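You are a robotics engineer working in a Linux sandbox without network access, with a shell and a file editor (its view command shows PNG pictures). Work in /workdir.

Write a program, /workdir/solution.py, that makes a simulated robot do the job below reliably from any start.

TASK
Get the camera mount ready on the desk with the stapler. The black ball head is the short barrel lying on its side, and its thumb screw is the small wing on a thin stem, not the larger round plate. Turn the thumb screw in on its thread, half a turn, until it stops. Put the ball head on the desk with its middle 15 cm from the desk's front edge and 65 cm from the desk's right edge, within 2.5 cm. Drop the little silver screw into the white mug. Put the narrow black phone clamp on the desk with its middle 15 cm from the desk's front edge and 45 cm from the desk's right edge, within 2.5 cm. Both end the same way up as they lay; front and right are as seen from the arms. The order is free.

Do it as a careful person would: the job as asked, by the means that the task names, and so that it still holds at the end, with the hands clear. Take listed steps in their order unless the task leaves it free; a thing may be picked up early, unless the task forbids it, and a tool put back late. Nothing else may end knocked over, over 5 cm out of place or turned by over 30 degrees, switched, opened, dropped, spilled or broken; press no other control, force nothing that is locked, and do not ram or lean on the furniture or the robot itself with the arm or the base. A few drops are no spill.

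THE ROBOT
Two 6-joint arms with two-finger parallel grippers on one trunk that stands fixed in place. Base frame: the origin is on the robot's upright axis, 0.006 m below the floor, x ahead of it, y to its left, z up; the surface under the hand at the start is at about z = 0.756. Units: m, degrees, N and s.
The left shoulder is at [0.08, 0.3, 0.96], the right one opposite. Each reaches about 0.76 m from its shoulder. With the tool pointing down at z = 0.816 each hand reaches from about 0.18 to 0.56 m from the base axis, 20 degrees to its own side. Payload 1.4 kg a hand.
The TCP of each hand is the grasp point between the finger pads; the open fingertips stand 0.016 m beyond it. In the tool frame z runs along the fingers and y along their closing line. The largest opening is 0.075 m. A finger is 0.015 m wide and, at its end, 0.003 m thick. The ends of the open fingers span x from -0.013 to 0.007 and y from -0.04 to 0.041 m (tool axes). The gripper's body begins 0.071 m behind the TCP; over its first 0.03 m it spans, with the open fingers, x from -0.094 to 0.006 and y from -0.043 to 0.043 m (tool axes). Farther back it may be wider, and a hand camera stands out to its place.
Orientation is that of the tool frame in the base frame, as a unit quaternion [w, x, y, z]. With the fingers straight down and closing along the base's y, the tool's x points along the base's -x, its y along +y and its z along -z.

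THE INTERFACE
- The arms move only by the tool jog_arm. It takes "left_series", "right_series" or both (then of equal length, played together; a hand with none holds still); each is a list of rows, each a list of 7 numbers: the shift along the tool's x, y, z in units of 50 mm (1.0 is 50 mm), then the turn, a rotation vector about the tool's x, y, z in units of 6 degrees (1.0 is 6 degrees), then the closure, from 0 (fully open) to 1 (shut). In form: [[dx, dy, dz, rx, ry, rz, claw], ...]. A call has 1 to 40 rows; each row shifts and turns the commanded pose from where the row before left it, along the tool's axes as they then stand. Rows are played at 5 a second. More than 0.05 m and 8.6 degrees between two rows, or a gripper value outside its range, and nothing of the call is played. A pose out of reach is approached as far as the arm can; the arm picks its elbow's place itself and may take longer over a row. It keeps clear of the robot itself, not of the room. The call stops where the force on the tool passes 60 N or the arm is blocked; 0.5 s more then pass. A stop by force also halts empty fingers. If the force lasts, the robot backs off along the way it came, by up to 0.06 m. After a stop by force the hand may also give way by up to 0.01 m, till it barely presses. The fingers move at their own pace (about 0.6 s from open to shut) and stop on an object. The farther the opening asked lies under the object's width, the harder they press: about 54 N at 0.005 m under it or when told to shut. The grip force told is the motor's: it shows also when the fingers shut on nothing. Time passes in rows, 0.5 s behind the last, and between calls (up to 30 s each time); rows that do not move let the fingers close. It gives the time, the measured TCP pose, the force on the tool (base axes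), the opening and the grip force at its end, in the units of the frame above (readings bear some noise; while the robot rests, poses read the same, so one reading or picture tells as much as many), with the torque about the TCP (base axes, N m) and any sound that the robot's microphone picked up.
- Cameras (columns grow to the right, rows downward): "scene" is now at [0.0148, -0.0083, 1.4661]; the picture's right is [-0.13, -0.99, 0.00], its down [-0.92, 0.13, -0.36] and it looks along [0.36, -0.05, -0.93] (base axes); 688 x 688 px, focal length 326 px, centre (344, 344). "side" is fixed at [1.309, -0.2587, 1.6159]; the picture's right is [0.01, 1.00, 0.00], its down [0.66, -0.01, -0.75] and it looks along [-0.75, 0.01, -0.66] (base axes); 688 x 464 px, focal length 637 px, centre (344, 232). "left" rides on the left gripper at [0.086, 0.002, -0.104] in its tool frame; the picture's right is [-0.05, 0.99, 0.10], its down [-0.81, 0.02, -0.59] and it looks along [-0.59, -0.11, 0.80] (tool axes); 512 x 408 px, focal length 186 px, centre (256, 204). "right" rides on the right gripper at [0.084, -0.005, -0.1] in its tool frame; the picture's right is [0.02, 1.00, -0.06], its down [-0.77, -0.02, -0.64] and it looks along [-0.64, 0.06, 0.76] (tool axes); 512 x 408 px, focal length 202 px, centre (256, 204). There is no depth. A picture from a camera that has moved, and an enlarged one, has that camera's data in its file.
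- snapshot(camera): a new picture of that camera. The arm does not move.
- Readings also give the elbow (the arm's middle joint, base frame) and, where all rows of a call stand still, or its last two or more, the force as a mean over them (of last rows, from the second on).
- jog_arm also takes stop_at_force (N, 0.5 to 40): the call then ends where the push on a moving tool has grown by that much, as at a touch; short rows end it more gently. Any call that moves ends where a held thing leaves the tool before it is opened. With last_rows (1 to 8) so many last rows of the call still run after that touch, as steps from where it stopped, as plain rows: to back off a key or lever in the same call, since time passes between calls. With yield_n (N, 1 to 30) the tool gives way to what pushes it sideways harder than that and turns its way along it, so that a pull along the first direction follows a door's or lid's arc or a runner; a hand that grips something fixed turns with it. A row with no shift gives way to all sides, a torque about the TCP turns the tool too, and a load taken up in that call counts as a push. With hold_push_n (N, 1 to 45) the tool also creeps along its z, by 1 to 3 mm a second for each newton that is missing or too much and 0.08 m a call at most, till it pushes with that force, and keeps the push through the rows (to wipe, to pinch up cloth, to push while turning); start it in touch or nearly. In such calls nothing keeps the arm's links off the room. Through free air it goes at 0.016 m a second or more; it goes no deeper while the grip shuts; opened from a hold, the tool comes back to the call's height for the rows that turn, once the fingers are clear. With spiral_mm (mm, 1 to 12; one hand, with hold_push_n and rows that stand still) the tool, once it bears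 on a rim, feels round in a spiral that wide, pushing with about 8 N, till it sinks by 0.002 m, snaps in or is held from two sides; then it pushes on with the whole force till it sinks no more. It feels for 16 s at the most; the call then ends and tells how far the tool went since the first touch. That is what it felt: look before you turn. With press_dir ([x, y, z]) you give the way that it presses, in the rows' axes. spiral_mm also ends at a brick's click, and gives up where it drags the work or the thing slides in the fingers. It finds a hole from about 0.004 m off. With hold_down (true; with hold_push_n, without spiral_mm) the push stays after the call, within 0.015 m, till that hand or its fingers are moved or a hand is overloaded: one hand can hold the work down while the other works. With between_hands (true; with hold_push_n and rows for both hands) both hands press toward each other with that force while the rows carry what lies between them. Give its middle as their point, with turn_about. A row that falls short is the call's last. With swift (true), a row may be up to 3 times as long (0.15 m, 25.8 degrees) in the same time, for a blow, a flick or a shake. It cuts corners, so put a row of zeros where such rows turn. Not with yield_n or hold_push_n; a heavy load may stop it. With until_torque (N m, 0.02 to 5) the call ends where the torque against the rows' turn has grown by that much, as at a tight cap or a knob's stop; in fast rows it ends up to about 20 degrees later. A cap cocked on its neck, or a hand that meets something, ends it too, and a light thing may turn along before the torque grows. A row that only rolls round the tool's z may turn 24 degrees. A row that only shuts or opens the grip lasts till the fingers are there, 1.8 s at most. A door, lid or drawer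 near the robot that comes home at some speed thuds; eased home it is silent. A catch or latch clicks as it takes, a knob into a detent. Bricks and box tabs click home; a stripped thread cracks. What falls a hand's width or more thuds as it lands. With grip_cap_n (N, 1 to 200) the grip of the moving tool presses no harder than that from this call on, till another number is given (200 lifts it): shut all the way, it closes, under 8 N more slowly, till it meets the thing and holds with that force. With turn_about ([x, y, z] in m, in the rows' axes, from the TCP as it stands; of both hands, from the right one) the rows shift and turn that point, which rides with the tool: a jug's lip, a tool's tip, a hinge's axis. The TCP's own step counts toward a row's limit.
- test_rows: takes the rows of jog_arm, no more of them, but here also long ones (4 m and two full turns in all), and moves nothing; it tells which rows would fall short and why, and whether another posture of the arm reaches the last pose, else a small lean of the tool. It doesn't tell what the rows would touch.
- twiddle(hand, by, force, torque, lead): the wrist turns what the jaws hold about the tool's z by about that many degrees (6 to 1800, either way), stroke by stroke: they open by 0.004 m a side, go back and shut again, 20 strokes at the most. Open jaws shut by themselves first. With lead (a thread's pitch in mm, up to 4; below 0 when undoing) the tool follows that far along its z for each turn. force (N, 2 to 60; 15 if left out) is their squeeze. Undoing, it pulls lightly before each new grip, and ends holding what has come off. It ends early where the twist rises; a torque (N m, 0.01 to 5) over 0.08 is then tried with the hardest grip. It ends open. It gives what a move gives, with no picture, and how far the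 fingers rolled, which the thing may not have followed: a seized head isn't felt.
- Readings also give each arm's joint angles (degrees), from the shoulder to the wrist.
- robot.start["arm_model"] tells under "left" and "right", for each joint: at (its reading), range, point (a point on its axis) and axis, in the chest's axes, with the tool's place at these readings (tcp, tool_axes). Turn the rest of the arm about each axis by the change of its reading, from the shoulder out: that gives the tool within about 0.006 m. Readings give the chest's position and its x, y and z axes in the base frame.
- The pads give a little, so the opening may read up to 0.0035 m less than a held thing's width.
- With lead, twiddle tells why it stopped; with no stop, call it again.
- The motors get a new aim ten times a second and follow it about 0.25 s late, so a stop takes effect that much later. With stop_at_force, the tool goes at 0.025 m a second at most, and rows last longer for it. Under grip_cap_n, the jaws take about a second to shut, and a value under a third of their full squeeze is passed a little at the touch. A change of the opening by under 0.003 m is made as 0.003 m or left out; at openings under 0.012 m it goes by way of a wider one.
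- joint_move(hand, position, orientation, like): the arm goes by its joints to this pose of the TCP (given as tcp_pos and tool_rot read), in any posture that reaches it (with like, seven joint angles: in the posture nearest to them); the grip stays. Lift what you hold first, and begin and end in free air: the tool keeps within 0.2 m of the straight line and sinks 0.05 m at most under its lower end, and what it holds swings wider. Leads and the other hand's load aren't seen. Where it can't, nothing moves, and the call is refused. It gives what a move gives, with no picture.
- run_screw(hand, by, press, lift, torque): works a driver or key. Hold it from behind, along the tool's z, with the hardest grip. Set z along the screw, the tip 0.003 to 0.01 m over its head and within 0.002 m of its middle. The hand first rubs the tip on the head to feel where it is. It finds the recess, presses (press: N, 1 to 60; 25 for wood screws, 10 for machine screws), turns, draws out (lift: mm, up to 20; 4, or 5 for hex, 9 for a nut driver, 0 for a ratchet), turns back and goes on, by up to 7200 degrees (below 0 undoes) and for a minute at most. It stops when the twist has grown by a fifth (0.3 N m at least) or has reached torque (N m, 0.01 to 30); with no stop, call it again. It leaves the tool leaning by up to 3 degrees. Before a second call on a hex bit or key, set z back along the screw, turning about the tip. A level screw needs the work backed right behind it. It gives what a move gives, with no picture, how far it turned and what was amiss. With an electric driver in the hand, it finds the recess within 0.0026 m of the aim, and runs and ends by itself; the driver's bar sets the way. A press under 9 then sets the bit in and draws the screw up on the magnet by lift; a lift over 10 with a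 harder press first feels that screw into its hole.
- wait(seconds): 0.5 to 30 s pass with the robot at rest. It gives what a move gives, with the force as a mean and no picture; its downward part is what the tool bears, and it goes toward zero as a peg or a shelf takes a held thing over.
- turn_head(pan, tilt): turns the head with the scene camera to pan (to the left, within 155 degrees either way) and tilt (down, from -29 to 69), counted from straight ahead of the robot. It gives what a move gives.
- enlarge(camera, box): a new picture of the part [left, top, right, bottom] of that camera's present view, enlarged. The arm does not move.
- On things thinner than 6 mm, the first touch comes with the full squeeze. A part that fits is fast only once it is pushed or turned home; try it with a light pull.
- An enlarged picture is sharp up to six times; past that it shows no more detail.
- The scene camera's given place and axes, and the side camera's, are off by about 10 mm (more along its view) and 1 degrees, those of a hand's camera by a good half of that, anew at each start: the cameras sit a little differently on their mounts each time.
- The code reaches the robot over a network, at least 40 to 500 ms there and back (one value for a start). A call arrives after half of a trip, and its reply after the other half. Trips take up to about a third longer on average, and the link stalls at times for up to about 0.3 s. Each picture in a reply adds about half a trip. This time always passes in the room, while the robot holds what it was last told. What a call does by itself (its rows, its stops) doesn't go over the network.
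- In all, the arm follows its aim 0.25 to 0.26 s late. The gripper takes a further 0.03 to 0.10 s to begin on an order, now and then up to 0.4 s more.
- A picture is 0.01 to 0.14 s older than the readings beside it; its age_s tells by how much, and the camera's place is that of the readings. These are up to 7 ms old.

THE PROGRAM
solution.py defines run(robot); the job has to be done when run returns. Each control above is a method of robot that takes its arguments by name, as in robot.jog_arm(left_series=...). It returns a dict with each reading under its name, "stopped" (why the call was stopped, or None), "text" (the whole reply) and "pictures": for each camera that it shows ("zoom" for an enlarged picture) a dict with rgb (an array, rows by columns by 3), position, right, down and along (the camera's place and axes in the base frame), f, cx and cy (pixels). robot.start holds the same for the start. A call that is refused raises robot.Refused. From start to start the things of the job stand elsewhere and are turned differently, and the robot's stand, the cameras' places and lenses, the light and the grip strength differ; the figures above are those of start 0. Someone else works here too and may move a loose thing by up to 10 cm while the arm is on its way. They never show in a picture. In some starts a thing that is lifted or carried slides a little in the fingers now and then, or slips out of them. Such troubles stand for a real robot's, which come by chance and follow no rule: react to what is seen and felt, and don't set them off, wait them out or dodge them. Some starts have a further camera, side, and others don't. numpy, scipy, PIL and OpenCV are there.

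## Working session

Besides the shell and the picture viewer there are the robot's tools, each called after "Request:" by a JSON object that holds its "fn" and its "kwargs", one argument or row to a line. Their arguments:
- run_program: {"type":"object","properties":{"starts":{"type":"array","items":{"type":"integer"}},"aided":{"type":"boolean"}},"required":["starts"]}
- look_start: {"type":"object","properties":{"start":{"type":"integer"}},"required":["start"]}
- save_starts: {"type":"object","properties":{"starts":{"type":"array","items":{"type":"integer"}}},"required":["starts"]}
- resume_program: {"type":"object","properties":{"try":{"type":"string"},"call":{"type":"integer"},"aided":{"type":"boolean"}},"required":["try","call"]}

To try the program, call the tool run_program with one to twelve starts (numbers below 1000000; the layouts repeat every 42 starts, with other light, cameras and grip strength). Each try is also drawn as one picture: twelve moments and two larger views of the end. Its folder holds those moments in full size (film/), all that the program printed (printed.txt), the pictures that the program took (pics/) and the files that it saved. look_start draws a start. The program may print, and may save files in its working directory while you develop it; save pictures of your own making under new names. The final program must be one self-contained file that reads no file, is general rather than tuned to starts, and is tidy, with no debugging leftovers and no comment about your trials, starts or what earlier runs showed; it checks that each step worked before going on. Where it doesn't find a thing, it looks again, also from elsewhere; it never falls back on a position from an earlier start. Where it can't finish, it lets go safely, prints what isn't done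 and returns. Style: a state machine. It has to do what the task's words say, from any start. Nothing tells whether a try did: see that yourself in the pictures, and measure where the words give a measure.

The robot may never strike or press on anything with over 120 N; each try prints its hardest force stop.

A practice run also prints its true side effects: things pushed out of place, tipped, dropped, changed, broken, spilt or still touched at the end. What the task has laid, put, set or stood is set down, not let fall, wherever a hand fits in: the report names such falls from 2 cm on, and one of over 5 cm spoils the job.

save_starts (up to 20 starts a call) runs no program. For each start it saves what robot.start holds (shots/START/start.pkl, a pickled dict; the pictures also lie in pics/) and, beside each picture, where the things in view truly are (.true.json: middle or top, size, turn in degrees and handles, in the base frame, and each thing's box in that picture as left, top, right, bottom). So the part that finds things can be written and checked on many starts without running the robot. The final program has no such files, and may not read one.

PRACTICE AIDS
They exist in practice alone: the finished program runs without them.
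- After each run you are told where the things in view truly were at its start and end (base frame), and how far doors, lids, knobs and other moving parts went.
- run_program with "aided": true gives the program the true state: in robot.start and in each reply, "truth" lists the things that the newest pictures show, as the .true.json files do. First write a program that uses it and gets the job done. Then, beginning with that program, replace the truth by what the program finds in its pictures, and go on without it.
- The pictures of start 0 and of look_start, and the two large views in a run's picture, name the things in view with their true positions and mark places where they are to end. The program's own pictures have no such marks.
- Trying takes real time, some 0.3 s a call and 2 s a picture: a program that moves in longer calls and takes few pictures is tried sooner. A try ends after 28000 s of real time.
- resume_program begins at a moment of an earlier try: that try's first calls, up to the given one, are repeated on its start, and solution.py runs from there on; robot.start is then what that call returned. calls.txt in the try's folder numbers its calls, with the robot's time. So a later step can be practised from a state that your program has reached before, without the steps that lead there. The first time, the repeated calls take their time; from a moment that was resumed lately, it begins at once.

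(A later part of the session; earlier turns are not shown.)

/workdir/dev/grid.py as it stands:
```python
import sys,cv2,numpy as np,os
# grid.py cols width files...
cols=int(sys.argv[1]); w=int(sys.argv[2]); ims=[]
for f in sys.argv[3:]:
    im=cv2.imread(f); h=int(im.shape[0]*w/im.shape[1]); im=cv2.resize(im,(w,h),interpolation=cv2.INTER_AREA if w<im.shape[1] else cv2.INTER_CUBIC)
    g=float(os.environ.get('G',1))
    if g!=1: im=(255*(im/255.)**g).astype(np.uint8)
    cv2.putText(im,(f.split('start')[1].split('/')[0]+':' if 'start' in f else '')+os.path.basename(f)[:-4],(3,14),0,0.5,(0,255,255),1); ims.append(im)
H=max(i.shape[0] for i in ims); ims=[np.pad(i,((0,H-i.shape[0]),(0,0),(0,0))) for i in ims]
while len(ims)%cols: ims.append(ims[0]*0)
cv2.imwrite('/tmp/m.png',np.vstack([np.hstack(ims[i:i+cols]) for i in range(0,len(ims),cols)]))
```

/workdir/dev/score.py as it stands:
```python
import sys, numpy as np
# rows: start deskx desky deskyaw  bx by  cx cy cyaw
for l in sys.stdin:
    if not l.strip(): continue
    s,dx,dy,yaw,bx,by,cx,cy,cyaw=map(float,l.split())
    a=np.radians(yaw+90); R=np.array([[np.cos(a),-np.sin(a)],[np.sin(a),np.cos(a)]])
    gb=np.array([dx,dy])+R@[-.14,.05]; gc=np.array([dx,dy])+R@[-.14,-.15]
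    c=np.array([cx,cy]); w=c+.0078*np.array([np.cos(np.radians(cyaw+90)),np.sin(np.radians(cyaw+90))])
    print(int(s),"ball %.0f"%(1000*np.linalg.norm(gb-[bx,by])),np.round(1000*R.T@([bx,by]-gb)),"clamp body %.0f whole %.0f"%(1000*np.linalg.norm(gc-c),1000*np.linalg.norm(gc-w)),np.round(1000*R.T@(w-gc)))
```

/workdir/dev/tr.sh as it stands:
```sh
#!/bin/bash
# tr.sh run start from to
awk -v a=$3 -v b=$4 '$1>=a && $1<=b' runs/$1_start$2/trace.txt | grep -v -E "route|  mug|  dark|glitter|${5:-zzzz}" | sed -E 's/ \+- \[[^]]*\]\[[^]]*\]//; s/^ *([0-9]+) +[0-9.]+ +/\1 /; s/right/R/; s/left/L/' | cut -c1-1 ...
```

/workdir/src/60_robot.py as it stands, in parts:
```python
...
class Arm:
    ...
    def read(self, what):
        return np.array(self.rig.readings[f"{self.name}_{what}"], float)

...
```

Request:
{"fn": "run_program", "kwargs": {
  "starts": [21,23,24,25,26,28,29,31,33,8],
  "aided": true
}}

```text
start 21: the program ran to its end; ended at 351 s after 191 calls; force stops 0; side effects: none; picture: runs/015_start21/film.png
truly, at the start (base frame, m): camera ball head middle [0.439, -0.006, 0.77], turned -90.0 degrees; ball head thumb screw middle [0.441, 0.022, 0.77], turned to 0.0 degrees (shut 0.0, open 180.0); front right desk top [0.443, -0.15, 0.752], turned -96.0 degrees; mug middle [0.418, -0.225, 0.801], turned -65.0 degrees; phone clamp middle [0.706, -0.246, 0.765], turned -177.0 degrees; ball head camera plate middle [0.462, -0.026, 0.77], turned to -0.0 degrees (shut 0.0, open 120.0); stapler arm middle [0.664, 0.134, 0.794], turned to 0.0 degrees (shut 0.0, open 7.0); clamp jaw middle [0.707, -0.284, 0.763], slid to -0.0 (shut 0.0, open 0.032); staple magazine middle [0.665, 0.137, 0.773], turned to -0.0 degrees (shut 0.0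, open 6.0); stapler middle [0.665, 0.136, 0.765], turned -112.0 degrees; phone stand cradle middle [0.719, 0.009, 0.789], turned to 0.0 degrees (shut 0.0, open 50.0)
truly, at the end (base frame, m): camera ball head middle [0.308, -0.084, 0.77], turned -30.0 degrees; ball head thumb screw middle [0.285, -0.068, 0.77], turned to 180.0 degrees (shut 0.0, open 180.0); front right desk top [0.443, -0.15, 0.752], turned -96.0 degrees; mug middle [0.418, -0.225, 0.801], turned -65.0 degrees; phone clamp middle [0.302, -0.281, 0.765], turned 119.0 degrees; clamp jaw middle [0.269, -0.299, 0.763], slid to -0.0 (shut 0.0, open 0.032)
truly, parts that move: ball head thumb screw turns from 0 (shut) to 180 (open) degrees: 0 at the start, 0 to 180 on the way, 180 at the end; ball head camera plate turns from 0 (shut) to 120 (open) degrees: -0 at the start, -0 to 0.8 on the way, 0.8 at the end; stapler arm turns from 0 (shut) to 7 (open) degrees: 0 at the start, 0 to 0 on the way, 0 at the end; clamp jaw slides from 0 (shut) to 32 (open) mm: -0 at the start, -0 to -0 on the way, -0 at the end; staple magazine turns from 0 (shut) to 6 (open) degrees: -0 at the start, -0 to -0 on the way, -0 at the end; phone stand cradle turns from 0 (shut) to 50 (open) degrees: 0 at the start, 0 to 0 on the way, 0 at the end

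start 23: the program ran to its end; ended at 888 s after 452 calls; force stops 0; side effects: none; picture: runs/015_start23/film.png
truly, at the start (base frame, m): camera ball head middle [0.453, 0.011, 0.765], turned -78.0 degrees; ball head thumb screw middle [0.45, 0.039, 0.765], turned to 0.0 degrees (shut 0.0, open 180.0); front right desk top [0.494, -0.156, 0.748], turned -91.0 degrees; furniture screw middle [0.294, -0.21, 0.754], turned -143.0 degrees; mug middle [0.567, -0.285, 0.799], turned -50.0 degrees; phone clamp middle [0.728, -0.391, 0.761], turned -35.0 degrees; stapler arm middle [0.658, 0.175, 0.79], turned to 0.0 degrees (shut 0.0, open 7.0); staple magazine middle [0.657, 0.177, 0.769], turned to -0.0 degrees (shut 0.0, open 6.0); stapler middle [0.657, 0.176, 0.761], turned -65.0 degrees; ball head camera plate middle [0.481, -0.003, 0.765], turned to -0.0 degrees (shut 0.0, open 120.0); clamp jaw middle [0.75, -0.36, 0.758], slid to -0.0 (shut 0.0, open 0.032); phone stand cradle middle [0.702, 0.056, 0.785], turned to 0.0 degrees (shut 0.0, open 50.0); phone stand middle [0.697, 0.053, 0.758], turned -80.0 degrees
truly, at the end (base frame, m): camera ball head middle [0.358, -0.108, 0.765], turned -60.0 degrees; ball head thumb screw middle [0.346, -0.082, 0.765], turned to 180.0 degrees (shut 0.0, open 180.0); front right desk top [0.494, -0.156, 0.748], turned -91.0 degrees; mug middle [0.567, -0.285, 0.799], turned -50.0 degrees; phone clamp middle [0.348, -0.324, 0.761], turned 27.0 degrees
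truly, parts that move: ball head thumb screw turns from 0 (shut) to 180 (open) degrees: 0 at the start, 0 to 180 on the way, 180 at the end; stapler arm turns from 0 (shut) to 7 (open) degrees: 0 at the start, 0 to 0 on the way, 0 at the end; staple magazine turns from 0 (shut) to 6 (open) degrees: -0 at the start, -0 to -0 on the way, -0 at the end; ball head camera plate turns from 0 (shut) to 120 (open) degrees: -0 at the start, -0 to 1.2 on the way, 1.2 at the end; clamp jaw slides from 0 (shut) to 32 (open) mm: -0 at the start, -0 to -0 on the way, -0 at the end; phone stand cradle turns from 0 (shut) to 50 (open) degrees: 0 at the start, 0 to 0 on the way, 0 at the end
turn_thumb_screw: joint_move was refused: it found no way there; nothing moved
turn_thumb_screw: joint_move was refused: it found no way there; nothing moved
turn_thumb_screw: joint_move was refused: it found no way there; nothing moved
turn_thumb_screw: joint_move was refused: it found no way there; nothing moved
take_ball_head: the thing is not where it was

start 24: the program ran to its end; ended at 381 s after 188 calls; force stops 0; side effects: none; picture: runs/015_start24/film.png
truly, at the start (base frame, m): camera ball head middle [0.369, -0.09, 0.759], turned -97.0 degrees; ball head thumb screw middle [0.375, -0.062, 0.759], turned to 0.0 degrees (shut 0.0, open 180.0); front right desk top [0.47, -0.076, 0.742], turned -87.0 degrees; furniture screw middle [0.338, -0.198, 0.747], turned 20.0 degrees; mug middle [0.499, -0.143, 0.791], turned 17.0 degrees; phone clamp middle [0.697, -0.174, 0.755], turned 28.0 degrees; ball head camera plate middle [0.39, -0.112, 0.759], turned to -0.0 degrees (shut 0.0, open 120.0); stapler arm middle [0.544, 0.237, 0.784], turned to 0.0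 degrees (shut 0.0, open 7.0); staple magazine middle [0.544, 0.24, 0.763], turned to -0.0 degrees (shut 0.0, open 6.0); stapler middle [0.544, 0.239, 0.755], turned -85.0 degrees; phone stand cradle middle [0.646, 0.154, 0.779], turned to 0.0 degrees (shut 0.0, open 50.0)
truly, at the end (base frame, m): camera ball head middle [0.327, -0.035, 0.759], turned -45.0 degrees; ball head thumb screw middle [0.309, -0.014, 0.759], turned to 180.0 degrees (shut 0.0, open 180.0); front right desk top [0.47, -0.076, 0.742], turned -87.0 degrees; furniture screw middle [0.5, -0.164, 0.753], turned 119.0 degrees; mug middle [0.499, -0.143, 0.791], turned 17.0 degrees; phone clamp middle [0.343, -0.245, 0.755], turned 61.0 degrees
truly, parts that move: ball head thumb screw turns from 0 (shut) to 180 (open) degrees: 0 at the start, 0 to 180 on the way, 180 at the end; ball head camera plate turns from 0 (shut) to 120 (open) degrees: -0 at the start, -0 to 0.6 on the way, 0.6 at the end; stapler arm turns from 0 (shut) to 7 (open) degrees: 0 at the start, 0 to 0 on the way, 0 at the end; staple magazine turns from 0 (shut) to 6 (open) degrees: -0 at the start, -0 to -0 on the way, -0 at the end; phone stand cradle turns from 0 (shut) to 50 (open) degrees: 0 at the start, 0 to 0 on the way, 0 at the end; clamp jaw slides from 0 (shut) to 32 (open) mm: -0 at the start, -0 to -0 on the way, -0 at the end

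start 25: the program ran to its end; ended at 572 s after 346 calls; force stops 0; side effects: none; picture: runs/015_start25/film.png
truly, at the start (base frame, m): camera ball head middle [0.567, -0.114, 0.77], turned -83.0 degrees; front right desk top [0.509, -0.172, 0.753], turned -93.0 degrees; furniture screw middle [0.344, -0.287, 0.759], turned -130.0 degrees; mug middle [0.487, -0.414, 0.798], turned 175.0 degrees; phone clamp middle [0.697, -0.268, 0.766], turned 111.0 degrees; ball head camera plate middle [0.593, -0.13, 0.77], turned to -0.0 degrees (shut 0.0, open 120.0)
truly, at the end (base frame, m): camera ball head middle [0.372, -0.114, 0.77], turned -61.0 degrees; front right desk top [0.509, -0.172, 0.753], turned -93.0 degrees; furniture screw middle [0.506, -0.409, 0.764], turned 165.0 degrees; mug middle [0.487, -0.414, 0.798], turned 175.0 degrees; phone clamp middle [0.367, -0.301, 0.766], turned 134.0 degrees; clamp jaw middle [0.34, -0.328, 0.763], slid to -0.0 (shut 0.0, open 0.032)
truly, parts that move: ball head camera plate turns from 0 (shut) to 120 (open) degrees: -0 at the start, -0 to 41 on the way, 16 at the end; ball head thumb screw turns from 0 (shut) to 180 (open) degrees: 0 at the start, 0 to 180 on the way, 180 at the end; stapler arm turns from 0 (shut) to 7 (open) degrees: 0 at the start, 0 to 0 on the way, 0 at the end; staple magazine turns from 0 (shut) to 6 (open) degrees: -0 at the start, -0 to -0 on the way, -0 at the end; clamp jaw slides from 0 (shut) to 32 (open) mm: -0 at the start, -0 to -0 on the way, -0 at the end; phone stand cradle turns from 0 (shut) to 50 (open) degrees: 0 at the start, 0 to 0 on the way, 0 at the end
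take_ball_head: the thing is not where it was
pinch_wing: the thing is not where it was
turn_thumb_screw: joint_move was refused: it found no way there; nothing moved

start 26: the program ran to its end; ended at 566 s after 312 calls; force stops 0; side effects: none; picture: runs/015_start26/film.png
truly, at the start (base frame, m): camera ball head middle [0.476, 0.009, 0.763], turned -78.0 degrees; ball head thumb screw middle [0.473, 0.037, 0.763], turned to 0.0 degrees (shut 0.0, open 180.0); front right desk top [0.502, -0.116, 0.745], turned -94.0 degrees; furniture screw middle [0.319, -0.281, 0.751], turned 176.0 degrees; mug middle [0.499, -0.278, 0.79], turned 121.0 degrees; phone clamp middle [0.676, -0.503, 0.759], turned -126.0 degrees; ball head camera plate middle [0.503, -0.006, 0.763], turned to -0.0 degrees (shut 0.0, open 120.0)
truly, at the end (base frame, m): camera ball head middle [0.363, -0.053, 0.763], turned -46.0 degrees; front right desk top [0.502, -0.116, 0.745], turned -94.0 degrees; furniture screw middle [0.525, -0.277, 0.757], turned 126.0 degrees; mug middle [0.499, -0.278, 0.79], turned 121.0 degrees; phone clamp middle [0.339, -0.262, 0.759], turned -60.0 degrees
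truly, parts that move: ball head thumb screw turns from 0 (shut) to 180 (open) degrees: 0 at the start, 0 to 180 on the way, 180 at the end; ball head camera plate turns from 0 (shut) to 120 (open) degrees: -0 at the start, -0 to 19.7 on the way, 13.6 at the end; stapler arm turns from 0 (shut) to 7 (open) degrees: 0 at the start, 0 to 0 on the way, 0 at the end; phone stand cradle turns from 0 (shut) to 50 (open) degrees: 0 at the start, 0 to 0 on the way, 0 at the end; clamp jaw slides from 0 (shut) to 32 (open) mm: -0 at the start, -0 to -0 on the way, -0 at the end; staple magazine turns from 0 (shut) to 6 (open) degrees: -0 at the start, -0 to -0 on the way, -0 at the end
take_screw: stopped in row 1 (right hand): the held thing left the tool
pinch_wing: the thing is not where it was
take_to_goal: the thing is not where it was

start 28: the program ran to its end; ended at 315 s after 184 calls; force stops 0; side effects: none; picture: runs/015_start28/film.png
truly, at the start (base frame, m): camera ball head middle [0.435, -0.092, 0.763], turned -94.0 degrees; ball head thumb screw middle [0.44, -0.064, 0.763], turned to 0.0 degrees (shut 0.0, open 180.0); front right desk top [0.476, -0.116, 0.745], turned -96.0 degrees; mug middle [0.547, -0.234, 0.795], turned -8.0 degrees; phone clamp middle [0.548, -0.429, 0.758], turned 124.0 degrees; ball head camera plate middle [0.458, -0.113, 0.763], turned to -0.0 degrees (shut 0.0, open 120.0); clamp jaw middle [0.516, -0.45, 0.756], slid to -0.0 (shut 0.0, open 0.032)
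truly, at the end (base frame, m): camera ball head middle [0.345, -0.053, 0.763], turned -45.0 degrees; ball head thumb screw middle [0.327, -0.032, 0.763], turned to 180.0 degrees (shut 0.0, open 180.0); front right desk top [0.476, -0.116, 0.745], turned -96.0 degrees; mug middle [0.547, -0.234, 0.795], turned -8.0 degrees; phone clamp middle [0.329, -0.253, 0.758], turned 105.0 degrees
truly, parts that move: ball head thumb screw turns from 0 (shut) to 180 (open) degrees: 0 at the start, 0 to 180 on the way, 180 at the end; ball head camera plate turns from 0 (shut) to 120 (open) degrees: -0 at the start, -0 to 0.4 on the way, 0.4 at the end; clamp jaw slides from 0 (shut) to 32 (open) mm: -0 at the start, -0 to -0 on the way, -0 at the end; stapler arm turns from 0 (shut) to 7 (open) degrees: 0 at the start, 0 to 0 on the way, 0 at the end; staple magazine turns from 0 (shut) to 6 (open) degrees: -0 at the start, -0 to -0 on the way, -0 at the end; phone stand cradle turns from 0 (shut) to 50 (open) degrees: 0 at the start, 0 to 0 on the way, 0 at the end

start 29: the program ran to its end; ended at 333 s after 188 calls; force stops 0; side effects: none; picture: runs/015_start29/film.png
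truly, at the start (base frame, m): camera ball head middle [0.462, -0.071, 0.777], turned -71.0 degrees; ball head thumb screw middle [0.455, -0.044, 0.777], turned to 0.0 degrees (shut 0.0, open 180.0); front right desk top [0.454, -0.122, 0.759], turned -88.0 degrees; mug middle [0.43, -0.389, 0.808], turned 84.0 degrees; phone clamp middle [0.572, -0.32, 0.773], turned -7.0 degrees; clamp jaw middle [0.576, -0.282, 0.77], slid to -0.0 (shut 0.0, open 0.032); ball head camera plate middle [0.49, -0.082, 0.777], turned to -0.0 degrees (shut 0.0, open 120.0); stapler arm middle [0.619, 0.074, 0.802], turned to 0.0 degrees (shut 0.0, open 7.0); staple magazine middle [0.619, 0.077, 0.78], turned to -0.0 degrees (shut 0.0, open 6.0); stapler middle [0.619, 0.076, 0.772], turned -107.0 degrees; phone stand cradle middle [0.714, 0.015, 0.796], turned to 0.0 degrees (shut 0.0, open 50.0); phone stand middle [0.71, 0.012, 0.77], turned -76.0 degrees
truly, at the end (base frame, m): camera ball head middle [0.315, -0.089, 0.777], turned -31.0 degrees; ball head thumb screw middle [0.292, -0.072, 0.777], turned to 180.0 degrees (shut 0.0, open 180.0); front right desk top [0.454, -0.122, 0.759], turned -88.0 degrees; mug middle [0.43, -0.389, 0.808], turned 84.0 degrees; phone clamp middle [0.315, -0.299, 0.773], turned -14.0 degrees
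truly, parts that move: ball head thumb screw turns from 0 (shut) to 180 (open) degrees: 0 at the start, 0 to 180 on the way, 180 at the end; clamp jaw slides from 0 (shut) to 32 (open) mm: -0 at the start, -0 to -0 on the way, -0 at the end; ball head camera plate turns from 0 (shut) to 120 (open) degrees: -0 at the start, -0 to 0.3 on the way, 0.3 at the end; stapler arm turns from 0 (shut) to 7 (open) degrees: 0 at the start, 0 to 0 on the way, 0 at the end; staple magazine turns from 0 (shut) to 6 (open) degrees: -0 at the start, -0 to -0 on the way, -0 at the end; phone stand cradle turns from 0 (shut) to 50 (open) degrees: 0 at the start, 0 to 0 on the way, 0 at the end
take_ball_head: the thing is not where it was

start 31: the program ran to its end; ended at 361 s after 228 calls; force stops 0; side effects: none; picture: runs/015_start31/film.png
truly, at the start (base frame, m): camera ball head middle [0.508, -0.072, 0.77], turned -77.0 degrees; ball head thumb screw middle [0.504, -0.044, 0.77], turned to 0.0 degrees (shut 0.0, open 180.0); front right desk top [0.498, -0.078, 0.753], turned -92.0 degrees; mug middle [0.465, -0.19, 0.802], turned -79.0 degrees; phone clamp middle [0.654, -0.389, 0.766], turned 80.0 degrees; clamp jaw middle [0.617, -0.382, 0.764], slid to -0.0 (shut 0.0, open 0.032); ball head camera plate middle [0.535, -0.086, 0.77], turned to -0.0 degrees (shut 0.0, open 120.0); stapler arm middle [0.742, 0.123, 0.795], turned to 0.0 degrees (shut 0.0, open 7.0); staple magazine middle [0.739, 0.124, 0.774], turned to -0.0 degrees (shut 0.0, open 6.0); stapler middle [0.74, 0.124, 0.766], turned -29.0 degrees
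truly, at the end (base frame, m): camera ball head middle [0.36, -0.022, 0.77], turned -47.0 degrees; ball head thumb screw middle [0.343, 0.001, 0.77], turned to 180.0 degrees (shut 0.0, open 180.0); front right desk top [0.498, -0.078, 0.753], turned -92.0 degrees; mug middle [0.465, -0.19, 0.802], turned -79.0 degrees; phone clamp middle [0.361, -0.219, 0.766], turned 120.0 degrees
truly, parts that move: ball head thumb screw turns from 0 (shut) to 180 (open) degrees: 0 at the start, 0 to 180 on the way, 180 at the end; clamp jaw slides from 0 (shut) to 32 (open) mm: -0 at the start, -0 to -0 on the way, -0 at the end; ball head camera plate turns from 0 (shut) to 120 (open) degrees: -0 at the start, -0 to 5.9 on the way, 5.4 at the end; stapler arm turns from 0 (shut) to 7 (open) degrees: 0 at the start, 0 to 0 on the way, 0 at the end; staple magazine turns from 0 (shut) to 6 (open) degrees: -0 at the start, -0 to -0 on the way, -0 at the end; phone stand cradle turns from 0 (shut) to 50 (open) degrees: 0 at the start, 0 to 0 on the way, 0 at the end

start 33: the program ran to its end; ended at 309 s after 190 calls; force stops 0; side effects: none; picture: runs/015_start33/film.png
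truly, at the start (base frame, m): camera ball head middle [0.351, -0.014, 0.769], turned -99.0 degrees; ball head thumb screw middle [0.358, 0.014, 0.769], turned to 0.0 degrees (shut 0.0, open 180.0); front right desk top [0.446, -0.152, 0.752], turned -91.0 degrees; furniture screw middle [0.262, -0.331, 0.757], turned 131.0 degrees; mug middle [0.408, -0.423, 0.801], turned -126.0 degrees; phone clamp middle [0.688, -0.336, 0.765], turned -123.0 degrees; ball head camera plate middle [0.372, -0.037, 0.769], turned to -0.0 degrees (shut 0.0, open 120.0); clamp jaw middle [0.72, -0.357, 0.763], slid to -0.0 (shut 0.0, open 0.032); stapler arm middle [0.616, 0.038, 0.794], turned to 0.0 degrees (shut 0.0, open 7.0); staple magazine middle [0.618, 0.04, 0.773], turned to -0.0 degrees (shut 0.0, open 6.0); stapler middle [0.617, 0.039, 0.765], turned -125.0 degrees; phone stand cradle middle [0.717, 0.01, 0.789], turned to 0.0 degrees (shut 0.0, open 50.0)
truly, at the end (base frame, m): camera ball head middle [0.311, -0.094, 0.769], turned -30.0 degrees; ball head thumb screw middle [0.288, -0.078, 0.769], turned to 180.0 degrees (shut 0.0, open 180.0); front right desk top [0.446, -0.152, 0.752], turned -91.0 degrees; furniture screw middle [0.406, -0.403, 0.763], turned -168.0 degrees; mug middle [0.408, -0.423, 0.801], turned -126.0 degrees; phone clamp middle [0.308, -0.299, 0.765], turned -15.0 degrees
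truly, parts that move: ball head thumb screw turns from 0 (shut) to 180 (open) degrees: 0 at the start, 0 to 180 on the way, 180 at the end; ball head camera plate turns from 0 (shut) to 120 (open) degrees: -0 at the start, -0 to 0.5 on the way, 0.5 at the end; clamp jaw slides from 0 (shut) to 32 (open) mm: -0 at the start, -0 to -0 on the way, -0 at the end; stapler arm turns from 0 (shut) to 7 (open) degrees: 0 at the start, 0 to 0 on the way, 0 at the end; staple magazine turns from 0 (shut) to 6 (open) degrees: -0 at the start, -0 to -0 on the way, -0 at the end; phone stand cradle turns from 0 (shut) to 50 (open) degrees: 0 at the start, 0 to 0 on the way, 0 at the end

start 8: the program ran to its end; ended at 765 s after 342 calls; force stops 0; side effects: none; picture: runs/015_start8/film.png
truly, at the start (base frame, m): camera ball head middle [0.64, 0.004, 0.775], turned -78.0 degrees; ball head thumb screw middle [0.637, 0.032, 0.775], turned to 0.0 degrees (shut 0.0, open 180.0); front right desk top [0.437, -0.168, 0.758], turned -95.0 degrees; furniture screw middle [0.375, -0.215, 0.764], turned -111.0 degrees; mug middle [0.586, -0.281, 0.808], turned 34.0 degrees; phone clamp middle [0.849, -0.336, 0.771], turned -99.0 degrees; ball head camera plate middle [0.667, -0.011, 0.775], turned to 0.0 degrees (shut 0.0, open 120.0)
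truly, at the end (base frame, m): camera ball head middle [0.304, -0.114, 0.775], turned -31.0 degrees; ball head thumb screw middle [0.281, -0.097, 0.775], turned to 180.0 degrees (shut 0.0, open 180.0); front right desk top [0.437, -0.168, 0.758], turned -95.0 degrees; furniture screw middle [0.559, -0.308, 0.77], turned 150.0 degrees; mug middle [0.586, -0.281, 0.808], turned 34.0 degrees; phone clamp middle [0.849, -0.336, 0.771], turned -99.0 degrees
truly, parts that move: ball head thumb screw turns from 0 (shut) to 180 (open) degrees: 0 at the start, 0 to 180 on the way, 180 at the end; ball head camera plate turns from 0 (shut) to 120 (open) degrees: 0 at the start, 0 to 8.3 on the way, 7.5 at the end; clamp jaw slides from 0 (shut) to 32 (open) mm: -0 at the start, -0 to -0 on the way, -0 at the end; stapler arm turns from 0 (shut) to 7 (open) degrees: 0 at the start, 0 to 0 on the way, 0 at the end; phone stand cradle turns from 0 (shut) to 50 (open) degrees: 0 at the start, 0 to 0 on the way, 0 at the end
pinch_wing: the thing is not where it was
pinch_wing: the thing is not where it was
look_around: the clamp cannot be found within reach
look_around: the clamp cannot be found within reach
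Not done: the phone clamp is not in its place.
```

```bash
cd /workdir && python dev/score.py <<'E'
21 .443 -.15 -96 .308 -.084 .302 -.281 119
23 .494 -.156 -91 .358 -.108 .348 -.324 27
24 .47 -.076 -87 .327 -.035 .343 -.245 61
25 .509 -.172 -93 .372 -.114 .367 -.301 134
26 .502 -.116 -94 .363 -.053 .339 -.262 -60
28 .476 -.116 -96 .345 -.053 .329 -.253 105
29 .454 -.122 -88 .315 -.089 .315 -.299 -14
31 .498 -.078 -92 .36 -.022 .361 -.219 120
33 .446 -.152 -91 .311 -.094 .308 -.299 -15
E
grep -nE "TROUBLE" runs/015_start{23,25,26,8}/trace.txt | cut -c1-110; python - <<'E'
import re
L=open('/workdir/runs/015_start23/trace.txt').read().split('\n')
i=[k for k,l in enumerate(L) if 'TROUBLE' in l][0]
j=max(k for k in range(i) if '== present' in L[k])
print('\n'.join(re.sub(r' +',' ',l)[:230] for l in L[j:i+8]))
E
```

```text
21 ball 2 [-1.  2.] clamp body 14 whole 7 [7. 1.]
23 ball 5 [ 3. -4.] clamp body 21 whole 15 [ -7. -14.]
24 ball 2 [-1. -2.] clamp body 13 whole 8 [-2. -8.]
25 ball 1 [0. 1.] clamp body 15 whole 8 [-0.  8.]
26 ball 4 [-3.  3.] clamp body 14 whole 7 [-6. -3.]
28 ball 3 [ 3. -1.] clamp body 8 whole 4 [ 1. -4.]
29 ball 12 [  2. -12.] clamp body 23 whole 15 [ -3. -15.]
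31 ball 1 [0. 1.] clamp body 9 whole 1 [1. 0.]
33 ball 7 [4. 6.] clamp body 5 whole 10 [6. 8.]
runs/015_start23/trace.txt:143:141  257.6 TROUBLE call joint_move was refused: it found no way there; nothing 
runs/015_start23/trace.txt:213:197  372.4 TROUBLE call joint_move was refused: it found no way there; nothing 
runs/015_start23/trace.txt:276:257  493.9 TROUBLE call joint_move was refused: it found no way there; nothing 
runs/015_start23/trace.txt:381:353  685.7 TROUBLE call joint_move was refused: it found no way there; nothing 
runs/015_start23/trace.txt:413:377  742.9 TROUBLE adopt the thing is not where it was
runs/015_start25/trace.txt:76: 83  137.3 TROUBLE adopt the thing is not where it was
runs/015_start25/trace.txt:152:148  251.8 TROUBLE adopt the thing is not where it was
runs/015_start25/trace.txt:289:260  425.2 TROUBLE call joint_move was refused: it found no way there; nothing 
runs/015_start26/trace.txt:44: 67  119.8 TROUBLE play stopped in row 1 (right hand): the held thing left the t
runs/015_start26/trace.txt:123:137  243.1 TROUBLE adopt the thing is not where it was
runs/015_start26/trace.txt:255:238  430.5 TROUBLE adopt the thing is not where it was
runs/015_start8/trace.txt:107:120  225.5 TROUBLE adopt the thing is not where it was
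runs/015_start8/trace.txt:164:165  320.2 TROUBLE adopt the thing is not where it was
runs/015_start8/trace.txt:309:291  602.2 TROUBLE adopt the thing is not where it was
runs/015_start8/trace.txt:313:297  623.2 TROUBLE look_around the clamp cannot be found within reach
runs/015_start8/trace.txt:342:331  731.7 TROUBLE adopt the thing is not where it was
runs/015_start8/trace.txt:346:337  751.7 TROUBLE look_around the clamp cannot be found within reach
 97 187.0 == present cpu 24 real 179 
 97 187.0 route right [40 480 796 -27 27 -0] [37 418 791 -27 27 -0] [37 403 798 -51 23 22] [35 388 814 -74 19 44] [35 388 814 -74 19 44] 0.7s
 98 193.5 ~ camera ball head [0.397, -0.085, 0.805] -112.0 39
 99 193.5 seat [-0.1 -0.0 0.2][0.3 0.5 -0.2] q0.95 w34.2
100 195.6 ~ camera ball head [0.398, -0.083, 0.811] -112.0 41
100 195.6 settle right n1 [-1.8 -0.0 -1.4][0.2 0.3 -0.2] lead [5 3 8] F [0 1 -4]
100 195.6 == pinch_wing cpu 25 real 188 
100 195.6 route left [88 287 1000 -0 15 0] [82 261 989 3 10 0] [41 194 951 61 6 0] [-31 344 956 110 -39 0] [-41 484 867 112 -48 0] 0.5s
102 204.5 settle left n1 [0.2 -0.0 -1.2][0.3 -0.0 -0.1] lead [0 -3 1] F [-5 2 0]
103 204.5 sight left [-5.0 1.6 -6.8][0.3 -4.5 -1.9] +- [0.6 0.7 2.7][0.7 1.0 0.7] q0.83 True
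104 207.3 settle left n1 [1.2 -0.5 1.6][-0.2 -0.3 -0.2] lead [1 -3 -1] F [-5 2 1]
105 207.3 sight left [-5.0 1.9 -6.7][0.3 -4.8 -1.8] +- [0.4 0.4 1.6][0.5 0.8 0.5] q0.87 True
106 209.6 grip left 16 -> 15.6 0.1
112 216.5 settle left n6 [-0.8 -0.3 -0.4][0.1 -0.1 -0.3] lead [2 -1 9] F [-2 0 -2]
118 224.4 settle left n6 [-0.7 0.4 0.0][0.1 -0.1 -0.0] lead [-2 0 -6] F [-0 -0 1]
119 226.8 grip left 0 -> 4.6 8.2
120 228.1 grip left 0 -> 3.8 53.7
120 228.1 == turn_thumb_screw cpu 26 real 224 
121 229.6 ~ ball head thumb screw 12.3
121 229.6 roll 0 lead [-3.3 1.6 3.7][-0.5 0.1 -0.1] T -0.08 0.17 F [-5 3 1] w3.8 h34.2 12.3
122 231.0 ~ ball head thumb screw 24.1
122 231.0 roll 12 lead [-3.3 2.3 3.8][-0.6 0.1 0.1] T -0.05 0.20 F [-6 3 2] w3.8 h34.2 24.1
123 232.5 ~ ball head thumb screw 36.1
123 232.5 roll 23 lead [-3.2 2.9 3.7][-0.8 0.3 0.0] T -0.10 0.09 F [-5 2 2] w3.8 h34.2 36.1
124 234.1 ~ ball head thumb screw 47.8
124 234.1 roll 35 lead [-2.9 4.2 3.5][-0.5 0.1 0.1] T -0.05 0.00 F [-2 2 1] w3.8 h34.2 47.8
125 235.5 ~ ball head thumb screw 59.7
125 235.5 roll 47 lead [-2.5 4.0 2.9][-0.6 0.2 0.4] T -0.04 0.20 F [-12 4 3] w3.8 h34.2 59.7
126 237.0 ~ ball head thumb screw 71.8
126 237.0 roll 59 lead [-1.5 4.5 2.8][-0.6 0.0 0.2] T 0.03 0.11 F [-8 2 1] w3.8 h34.2 71.8
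127 238.5 ~ ball head thumb screw 83.6
127 238.5 roll 71 lead [-1.2 4.2 1.5][-0.9 -0.1 0.5] T -0.03 0.02 F [-10 3 1] w3.8 h34.2 83.6
128 240.0 ~ camera ball head [0.396, -0.085, 0.808] -114.0 41
128 240.0 ~ ball head thumb screw 95.6
128 240.0 roll 83 lead [-0.9 4.2 1.1][-1.2 -0.2 0.5] T -0.06 -0.09 F [-11 4 1] w3.8 h34.2 95.6
129 241.6 ~ ball head thumb screw 106.7
129 241.6 roll 95 lead [-0.2 4.4 -0.4][-1.6 -0.1 1.3] T -0.08 0.04 F [11 -3 0] w3.8 h34.2 106.7
130 243.0 ~ ball head thumb screw 118.4
130 243.0 roll 106 lead [0.2 3.2 -0.6][-2.0 0.3 1.6] T -0.05 0.06 F [6 -3 -1] w3.8 h34.2 118.4
131 244.5 ~ ball head thumb screw 130.3
131 244.5 roll 118 lead [0.9 3.2 -1.7][-1.7 0.6 1.6] T -0.02 0.00 F [2 -1 1] w3.8 h34.2 130.3
132 246.0 ~ ball head thumb screw 142.4
132 246.0 roll 130 lead [1.2 2.5 -1.5][-1.5 0.9 1.4] T -0.08 -0.29 F [-6 3 1] w3.8 h34.2 142.4
133 247.4 ~ ball head thumb screw 154.1
133 247.4 roll 142 lead [1.5 2.0 -1.3][-1.4 1.5 1.7] T -0.18 0.19 F [10 -4 0] w3.8 h34.2 154.1
134 248.9 ~ ball head thumb screw 166.1
134 248.9 roll 154 lead [1.4 1.5 -1.4][-1.1 1.7 1.6] T -0.12 0.18 F [7 -3 0] w3.8 h34.2 166.1
135 250.2 ~ ball head thumb screw 174.1
135 250.2 roll 166 lead [1.6 1.0 -1.1][-0.9 1.7 1.6] T -0.15 0.19 F [8 -3 1] w3.8 h34.2 174.1
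136 251.3 ~ ball head thumb screw 176.8
136 251.3 roll 174 lead [1.4 0.7 -1.2][-0.7 1.7 1.9] T -0.05 0.06 F [3 -1 1] w4.2 h34.2 176.8
137 252.4 ~ ball head thumb screw 180.0
137 252.4 roll 177 lead [1.4 0.4 -1.3][-0.7 1.7 1.6] T -0.11 -0.10 F [0 0 0] w4.2 h34.2 180.0
138 253.5 roll 180 lead [1.8 0.4 -0.5][-0.4 1.7 3.4] T -0.48 -0.08 F [8 -4 0] w4.2 h34.2 180.0
139 254.6 roll 181 lead [2.1 0.9 -0.1][-0.3 1.7 3.7] T -0.57 -0.39 F [3 -2 1] w4.2 h34.2 180.0
140 255.7 roll 176 lead [0.7 -0.1 0.4][-0.2 1.7 3.7] T -0.56 -0.32 F [5 -2 2] w4.2 h34.2 180.0
141 257.6 TEXT left hand out of reach, approached as far as the arm can: row 1 (row 1: the arm can't take that pose from this posture; short by 0.0 m and 5.0 degrees)
141 257.6 TROUBLE call joint_move was refused: it found no way there; nothing moved
141 257.6 == recover cpu 26 real 262 
143 260.4 grip left 14 -> 14.1 0.0
144 262.1 route left [-42 478 850 -71 49 -0] [-41 470 899 -65 47 -0] [-9 241 968 -25 28 -0] [70 232 1009 -11 16 0] [88 290 1000 0 15 0] 0.6s
146 272.7 == set_down cpu 27 real 279 
146 272.7 route right [36 385 812 -74 18 44] [36 385 812 -70 18 44] [35 381 801 -37 22 21] [33 378 795 -3 26 -1] [33 378 795 -3 26 -1] 0.7s
147 278.7 ~ camera ball head [0.397, -0.083, 0.791] -61.0 1
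148 278.7 seat [0.3 -0.1 -0.2][-0.2 2.6 -0.1] q0.93 w34.2
```

```bash
cd /workdir && awk '$1>=141 && $1<=360' runs/015_start23/trace.txt | grep -E "roll|TEXT|==|JM|grip left|sight left" | sed 's/  */ /g' | cut -c1-200 | head -70
```

```text
141 257.6 TEXT left hand out of reach, approached as far as the arm can: row 1 (row 1: the arm can't take that pose from this posture; short by 0.0 m and 5.0 degrees)
141 257.6 == recover cpu 26 real 262 
143 260.4 grip left 14 -> 14.1 0.0
146 272.7 == set_down cpu 27 real 279 
160 301.3 == choose cpu 28 real 306 ['mug', 'screw']
164 301.3 == look_around cpu 32 real 320 
164 301.3 == take_ball_head cpu 32 real 320 
176 331.2 == present cpu 34 real 340 
179 340.4 == pinch_wing cpu 35 real 350 
182 351.9 sight left [-3.5 -4.7 -3.1][0.6 -5.4 -1.2] +- [1.1 1.0 0.6][0.4 0.6 0.5] q0.87 True
184 354.8 sight left [-1.2 -3.2 -3.1][0.7 -5.4 -0.9] +- [0.7 0.7 0.5][0.4 0.5 0.4] q0.90 True
185 357.2 grip left 16 -> 16.0 0.0
188 361.5 grip left 0 -> 4.9 8.2
189 362.7 grip left 0 -> 4.9 9.0
189 362.7 == turn_thumb_screw cpu 36 real 378 
190 363.8 roll 176 lead [2.0 -0.7 0.8][0.2 -0.1 -0.2] T 0.01 0.19 F [4 -0 0] w4.6 h34.2 179.6
191 365.0 roll 178 lead [1.4 -0.7 -0.8][-0.1 0.2 0.6] T -0.14 0.24 F [9 -2 1] w4.6 h34.2 179.7
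192 366.1 roll 180 lead [0.5 -0.6 -1.3][0.0 0.5 0.6] T -0.15 -0.25 F [-2 1 -0] w5.3 h34.2 180.0
193 367.1 roll 183 lead [0.5 -1.1 -1.3][-0.2 0.5 1.2] T -0.17 0.04 F [4 -2 1] w5.7 h34.2 180.0
194 368.7 roll 186 lead [-0.1 -0.1 -1.3][0.1 0.7 2.2] T -0.56 -0.27 F [6 -3 1] w5.3 h34.2 180.0
195 369.8 roll 188 lead [0.4 0.8 -1.2][0.1 0.7 3.7] T -0.67 -0.56 F [1 -3 2] w5.3 h33.8 180.0
196 370.9 roll 181 lead [0.2 0.1 -0.1][0.1 0.7 3.7] T -0.68 -0.39 F [6 -2 0] w5.3 h33.8 180.0
197 372.4 TEXT left hand out of reach, approached as far as the arm can: row 1 (row 1: the arm can't take that pose from this posture; short by 0.0 m and 4.0 degrees)
197 372.4 == recover cpu 36 real 389 
199 375.2 grip left 15 -> 15.6 0.0
202 387.9 == set_down cpu 37 real 404 
216 417.0 == choose cpu 38 real 431 ['mug', 'screw']
220 417.0 == look_around cpu 42 real 441 
220 417.0 == take_ball_head cpu 42 real 441 
233 448.6 == present cpu 44 real 466 
236 457.7 == pinch_wing cpu 45 real 477 
239 468.5 sight left [-2.7 -3.0 -3.6][0.5 -5.0 -1.2] +- [0.9 0.9 0.7][0.4 0.5 0.4] q0.89 True
241 471.7 sight left [-2.3 -2.6 -4.0][0.6 -5.2 -1.1] +- [0.7 0.7 0.5][0.4 0.5 0.4] q0.91 True
242 474.1 grip left 16 -> 15.6 0.2
252 487.7 grip left 0 -> 4.6 7.7
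253 489.0 grip left 0 -> 3.8 54.5
253 489.0 == turn_thumb_screw cpu 46 real 516 
254 490.1 roll 181 lead [2.0 0.6 -0.5][0.1 0.1 2.6] T -0.43 -0.29 F [2 -2 1] w3.8 h34.2 180.0
255 491.1 roll 182 lead [2.2 0.7 -1.9][0.3 0.9 2.9] T -0.65 -0.26 F [8 -4 2] w4.2 h34.2 180.0
256 492.2 roll 177 lead [0.1 0.4 -0.3][0.3 0.9 2.9] T -0.58 -0.26 F [7 -1 1] w4.2 h34.2 180.0
257 493.9 TEXT left hand out of reach, approached as far as the arm can: row 1 (row 1: the arm can't take that pose from this posture; short by 0.0 m and 3.0 degrees)
257 493.9 == recover cpu 46 real 523 
259 496.7 grip left 14 -> 14.1 0.0
262 509.6 == set_down cpu 47 real 539 
278 541.7 == choose cpu 48 real 570 ['mug', 'screw']
282 541.7 == look_around cpu 53 real 582 
282 541.7 == take_to_goal cpu 53 real 582 
300 580.9 == set_down cpu 56 real 610 
314 610.3 == choose cpu 57 real 638 ['mug', 'screw']
318 610.3 == look_around cpu 62 real 649 
318 610.3 == take_ball_head cpu 62 real 649 
332 643.7 == present cpu 63 real 672 
335 653.1 == pinch_wing cpu 64 real 682 
338 663.9 sight left [-2.5 -2.9 -4.0][0.4 -4.9 -1.3] +- [0.8 1.0 0.6][0.4 0.5 0.4] q0.91 True
341 668.3 sight left [-2.6 -3.5 -4.4][0.5 -5.1 -1.4] +- [0.6 0.7 0.5][0.4 0.5 0.4] q0.88 True
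342 670.6 grip left 16 -> 16.0 0.0
347 678.0 grip left 0 -> 4.6 7.2
348 679.2 grip left 0 -> 3.8 54.1
348 679.2 == turn_thumb_screw cpu 66 real 712 
349 680.3 roll 177 lead [-7.8 1.9 -7.9][-1.0 -0.4 1.0] T -0.04 0.00 F [1 -1 0] w3.8 h34.2 178.7
350 681.4 roll 179 lead [-7.5 2.0 -7.6][-0.7 -0.4 2.2] T -0.27 0.06 F [7 -2 0] w3.8 h34.2 180.0
351 682.5 roll 181 lead [-6.3 2.3 -6.8][-0.6 -0.3 2.5] T -0.43 -0.10 F [7 -3 -0] w3.8 h34.2 180.0
352 683.6 roll 176 lead [-1.0 1.1 -3.2][-0.4 0.3 2.3] T -0.53 -0.19 F [7 -3 1] w3.8 h34.2 180.0
353 685.7 TEXT left hand out of reach, approached as far as the arm can: row 1 (row 1: the arm can't take that pose from this posture; short by 0.0 m and 4.0 degrees)
353 685.7 == recover cpu 66 real 720 
355 688.4 grip left 14 -> 14.1 0.1
358 700.5 == set_down cpu 66 real 735 
```

```bash
cd /workdir && cp solution.py /tmp/sol_keep.py && cat > solution.py <<'E'
import numpy as np
from scipy.spatial.transform import Rotation as Ro
def run(robot):
    r=robot.start
    def show(r):
        print(np.round(r['left_joint angles'],1), np.round(r['left_tcp_pos'],4), np.round(r['left_torque'],2), r['left_gripper_width'], '|', r['text'].split('\n')[0][:200] if 'text' in r else '')
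    show(r); print(r.get('arm_model',{}).get('left',{}).get('range'))
    for c in (1,.82,.82):
        r=robot.jog_arm(left_series=[[0,0,0,0,0,0,c]]*2); show(r)
    for k in (.5,.5,-.5,-.5,-.5):
        r=robot.jog_arm(left_series=[[0,0,0,0,0,k,.82]]); show(r)
E
```

```text
(no output)
```

Request:
{"fn": "resume_program", "kwargs": {
  "try": "015_start23",
  "call": 140,
  "aided": true
}}

```text
start 23: the program ran to its end; ended at 266 s after 8 calls; force stops 0; side effects: ball head tipped; ball head is still touched; picture: runs/016_start23/film.png
truly, at the start (base frame, m): camera ball head middle [0.453, 0.011, 0.765], turned -78.0 degrees; ball head thumb screw middle [0.45, 0.039, 0.765], turned to 0.0 degrees (shut 0.0, open 180.0); front right desk top [0.494, -0.156, 0.748], turned -91.0 degrees; furniture screw middle [0.294, -0.21, 0.754], turned -143.0 degrees; mug middle [0.567, -0.285, 0.799], turned -50.0 degrees; phone clamp middle [0.728, -0.391, 0.761], turned -35.0 degrees; stapler arm middle [0.658, 0.175, 0.79], turned to 0.0 degrees (shut 0.0, open 7.0); staple magazine middle [0.657, 0.177, 0.769], turned to -0.0 degrees (shut 0.0, open 6.0); stapler middle [0.657, 0.176, 0.761], turned -65.0 degrees; ball head camera plate middle [0.481, -0.003, 0.765], turned to -0.0 degrees (shut 0.0, open 120.0); clamp jaw middle [0.75, -0.36, 0.758], slid to -0.0 (shut 0.0, open 0.032); phone stand cradle middle [0.702, 0.056, 0.785], turned to 0.0 degrees (shut 0.0, open 50.0); phone stand middle [0.697, 0.053, 0.758], turned -80.0 degrees
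truly, at the end (base frame, m): camera ball head middle [0.398, -0.086, 0.81], turned -113.0 degrees; ball head thumb screw middle [0.409, -0.068, 0.828], turned to 180.0 degrees (shut 0.0, open 180.0); front right desk top [0.494, -0.156, 0.748], turned -91.0 degrees; mug middle [0.567, -0.285, 0.799], turned -50.0 degrees; phone clamp middle [0.728, -0.391, 0.761], turned -35.0 degrees; ball head camera plate middle [0.414, -0.109, 0.797], turned to 1.2 degrees (shut 0.0, open 120.0); phone stand cradle middle [0.702, 0.056, 0.785], turned to 0.0 degrees (shut 0.0, open 50.0); phone stand middle [0.697, 0.053, 0.758], turned -80.0 degrees; stapler arm middle [0.658, 0.175, 0.79], turned to 0.0 degrees (shut 0.0, open 7.0); staple magazine middle [0.657, 0.177, 0.769], turned to -0.0 degrees (shut 0.0, open 6.0); stapler middle [0.657, 0.176, 0.761], turned -65.0 degrees
truly, parts that move: ball head thumb screw turns from 0 (shut) to 180 (open) degrees: 0 at the start, 0 to 180 on the way, 180 at the end; stapler arm turns from 0 (shut) to 7 (open) degrees: 0 at the start, 0 to 0 on the way, 0 at the end; staple magazine turns from 0 (shut) to 6 (open) degrees: -0 at the start, -0 to -0 on the way, -0 at the end; ball head camera plate turns from 0 (shut) to 120 (open) degrees: -0 at the start, -0 to 1.2 on the way, 1.2 at the end; clamp jaw slides from 0 (shut) to 32 (open) mm: -0 at the start, -0 to -0 on the way, -0 at the end; phone stand cradle turns from 0 (shut) to 50 (open) degrees: 0 at the start, 0 to 0 on the way, 0 at the end
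[ 33.4  49.4   0.   73.1  45.6  39.7 -71.5] [ 0.4125 -0.054   0.8402] [-0.03  0.54  0.3 ] 0.0042 | time_s: 255.7
[[-148.0, 173.0], [-88.0, 118.0], [0.0, 0.0], [2.0, 175.0], [-88.0, 88.0], [2.0, 178.0], [-118.0, 118.0]]
[ 33.4  49.4   0.   73.1  45.6  39.7 -71.5] [ 0.4125 -0.054   0.8402] [-0.02  0.48  0.29] 0.0042 | time_s: 256.9
[ 33.3  49.5   0.   73.   45.7  39.6 -70.6] [ 0.4127 -0.0532  0.8401] [ 0.01 -0.01 -0.02] 0.0141 | time_s: 259.1
[ 33.3  49.5   0.   73.   45.7  39.6 -70.6] [ 0.4127 -0.0532  0.8401] [ 0.01 -0.01  0.01] 0.0141 | time_s: 260.3
[ 33.3  49.4   0.   74.5  44.4  39.6 -72.7] [ 0.4116 -0.0526  0.8345] [-0.01  0.08  0.  ] 0.0141 | time_s: 261.4
[ 33.4  49.3   0.   74.8  44.5  39.6 -76.1] [ 0.4123 -0.0534  0.8343] [-0.01  0.01  0.03] 0.0141 | time_s: 262.5
[ 33.3  49.3   0.   74.6  44.9  39.6 -73.7] [ 0.4104 -0.0516  0.8343] [ 0.05 -0.04 -0.04] 0.0141 | time_s: 263.6
[ 33.3  49.4   0.   73.6  45.4  39.6 -70.7] [ 0.4112 -0.052   0.8378] [ 0.03 -0.06  0.04] 0.0141 | time_s: 264.9
[ 33.3  49.7   0.   72.4  45.6  39.6 -67.8] [ 0.413  -0.0541  0.8413] [ 0.04 -0.01 -0.03] 0.0141 | time_s: 266.0
```

```bash
cd /workdir && cp /tmp/sol_keep.py solution.py; dev/tr.sh 015 25 120 150 "route|grip"| cut -c1-150; dev/tr.sh 015 26 130 138 "route|grip" | cut -c1-150; dev/tr.sh 015 8 114 121 "route|grip" | cut -c1-150;  dev/tr.sh 015 8 160 166 "route|grip" | cut -c1-150; python dev/grid.py 3 440 runs/015_start25/fits/14[68]_sight.jpg runs/015_start26/fits/13[57]_sight.jpg runs/015_start8/fits/1{18,20,63,65}_sight.jpg 2>&1 | tail -1
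```

```text
121 ~ camera ball head [0.402, -0.072, 0.77] -88.0 0
121 settle L n1 [-7.5 12.6 -19.8][3.2 2.1 -0.3] lead [-1 -5 11] F [2 -1 -2]
123 == choose cpu 30 real 208 ['mug', 'screw']
127 things ball head [31 42] clamp [328 42] False clutter 3
127 == look_around cpu 34 real 218 
127 == take_ball_head cpu 34 real 218 
127 take ball head R margin 28 cost 1.0 [-26 0 6] [0 -27 0]
129 sight R [2.1 -9.5 -4.2][-2.2 1.1 -1.5] q0.89 True
130 settle R n1 [1.3 0.8 0.5][0.0 -0.3 0.2] lead [0 2 -2] F [-0 1 1]
131 sight R [2.1 -9.7 -5.0][-2.2 1.2 -1.6] q0.95 True
134 settle R n2 [-0.5 -0.2 -0.5][0.0 0.3 0.1] lead [-3 -3 -5] F [1 -0 1]
137 settle R n3 [-0.2 -0.4 -0.7][0.1 -0.2 -0.2] lead [4 2 5] F [2 2 -2]
140 ~ camera ball head [0.398, -0.074, 0.788] -88.0 1
141 ~ camera ball head [0.4, -0.072, 0.793] -88.0 1
141 settle R n2 [-1.2 -0.1 -0.7][-0.4 0.5 0.1] lead [7 4 11] F [-0 -1 -4]
142 seat [1.0 -0.0 -0.9][0.0 0.8 -0.3] q0.90 w34.2
142 == present cpu 36 real 239 
143 ~ camera ball head [0.401, -0.02, 0.804] -111.0 40
143 ~ ball head camera plate 20.3
144 seat [0.2 -0.0 -0.4][0.0 -0.0 0.0] q0.78 w34.2
145 settle R n1 [-2.4 -0.6 -2.8][-0.4 0.5 0.3] lead [6 2 5] F [-1 -1 3]
145 == pinch_wing cpu 37 real 246 
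147 settle L n0 [-0.4 2.2 1.1][0.7 -0.3 0.0] lead [0 -2 -1] F [-9 2 2]
148 sight L [-0.6 -6.4 5.4][0.2 -4.1 0.1] q0.49 False
148 TROUBLE adopt the thing is not where it was
148 == recover cpu 38 real 259 
149 == set_down cpu 38 real 268 
150 ~ camera ball head [0.398, -0.022, 0.789] -46.0 2
130 ~ camera ball head [0.477, 0.008, 0.785] -76.0 0
130 settle R n2 [0.8 0.8 -0.4][-0.2 0.3 0.1] lead [7 5 18] F [-1 0 -4]
131 seat [-1.5 -0.0 -1.6][0.5 0.6 1.2] q0.93 w34.4
131 == present cpu 30 real 212 
132 ~ camera ball head [0.403, -0.023, 0.783] -111.0 39
132 ~ ball head camera plate 19.7
133 seat [-0.1 -0.0 0.3][0.1 0.4 0.2] q0.91 w34.4
134 ~ camera ball head [0.407, -0.016, 0.796] -110.0 42
134 ~ ball head camera plate 17.4
134 settle R n1 [-1.5 1.4 -0.6][0.1 0.2 0.1] lead [6 5 15] F [0 -1 -3]
134 == pinch_wing cpu 31 real 222 
136 settle L n1 [0.3 -2.7 -0.5][0.0 -0.2 -0.3] lead [6 5 -3] F [-4 0 1]
137 sight L [-13.1 5.4 1.3][2.2 3.7 1.9] q0.62 False
137 TROUBLE adopt the thing is not where it was
137 == recover cpu 32 real 233 
138 == set_down cpu 32 real 242 
114 seat [-0.1 0.0 0.1][0.1 0.0 0.1] q0.94 w34.4
115 ~ camera ball head [0.393, -0.083, 0.83] -109.0 43
115 settle R n1 [-1.6 -0.4 -1.0][-0.3 0.1 0.3] lead [5 4 8] F [1 0 -6]
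115 == pinch_wing cpu 18 real 196 
117 settle L n1 [-0.0 0.6 -1.1][0.2 -0.1 0.1] lead [2 -2 -2] F [-7 2 1]
118 sight L [6.9 0.2 -9.2][-1.4 1.8 -3.8] q0.63 True
119 settle L n1 [-0.5 0.9 -1.5][-0.2 0.6 -0.1] lead [0 -2 3] F [4 0 -2]
120 sight L [5.8 -1.4 -7.8][-1.8 2.3 -4.0] q0.64 False
120 TROUBLE adopt the thing is not where it was
120 == recover cpu 19 real 213 
160 ~ camera ball head [0.397, -0.026, 0.825] -111.0 41
160 settle R n1 [-1.9 -2.2 -2.5][-0.4 0.3 -0.1] lead [6 7 11] F [3 2 -4]
160 == pinch_wing cpu 27 real 302 
164 settle L n3 [0.6 -0.5 0.3][-0.1 -0.3 -0.0] lead [3 -3 7] F [2 1 -2]
165 sight L [7.6 -1.0 -9.8][-0.4 1.2 -3.5] q0.49 False
165 TROUBLE adopt the thing is not where it was
165 == recover cpu 27 real 315 
166 == set_down cpu 28 real 325 
AttributeError: 'NoneType' object has no attribute 'shape'
```

```bash
cd /workdir && python dev/grid.py 3 460 runs/015_start25/fits/148_sight.jpg runs/015_start26/fits/137_sight.jpg runs/015_start8/fits/1{18,20,65}_sight.jpg runs/015_start23/fits/103_sight.jpg
```

```text
(no output)
```

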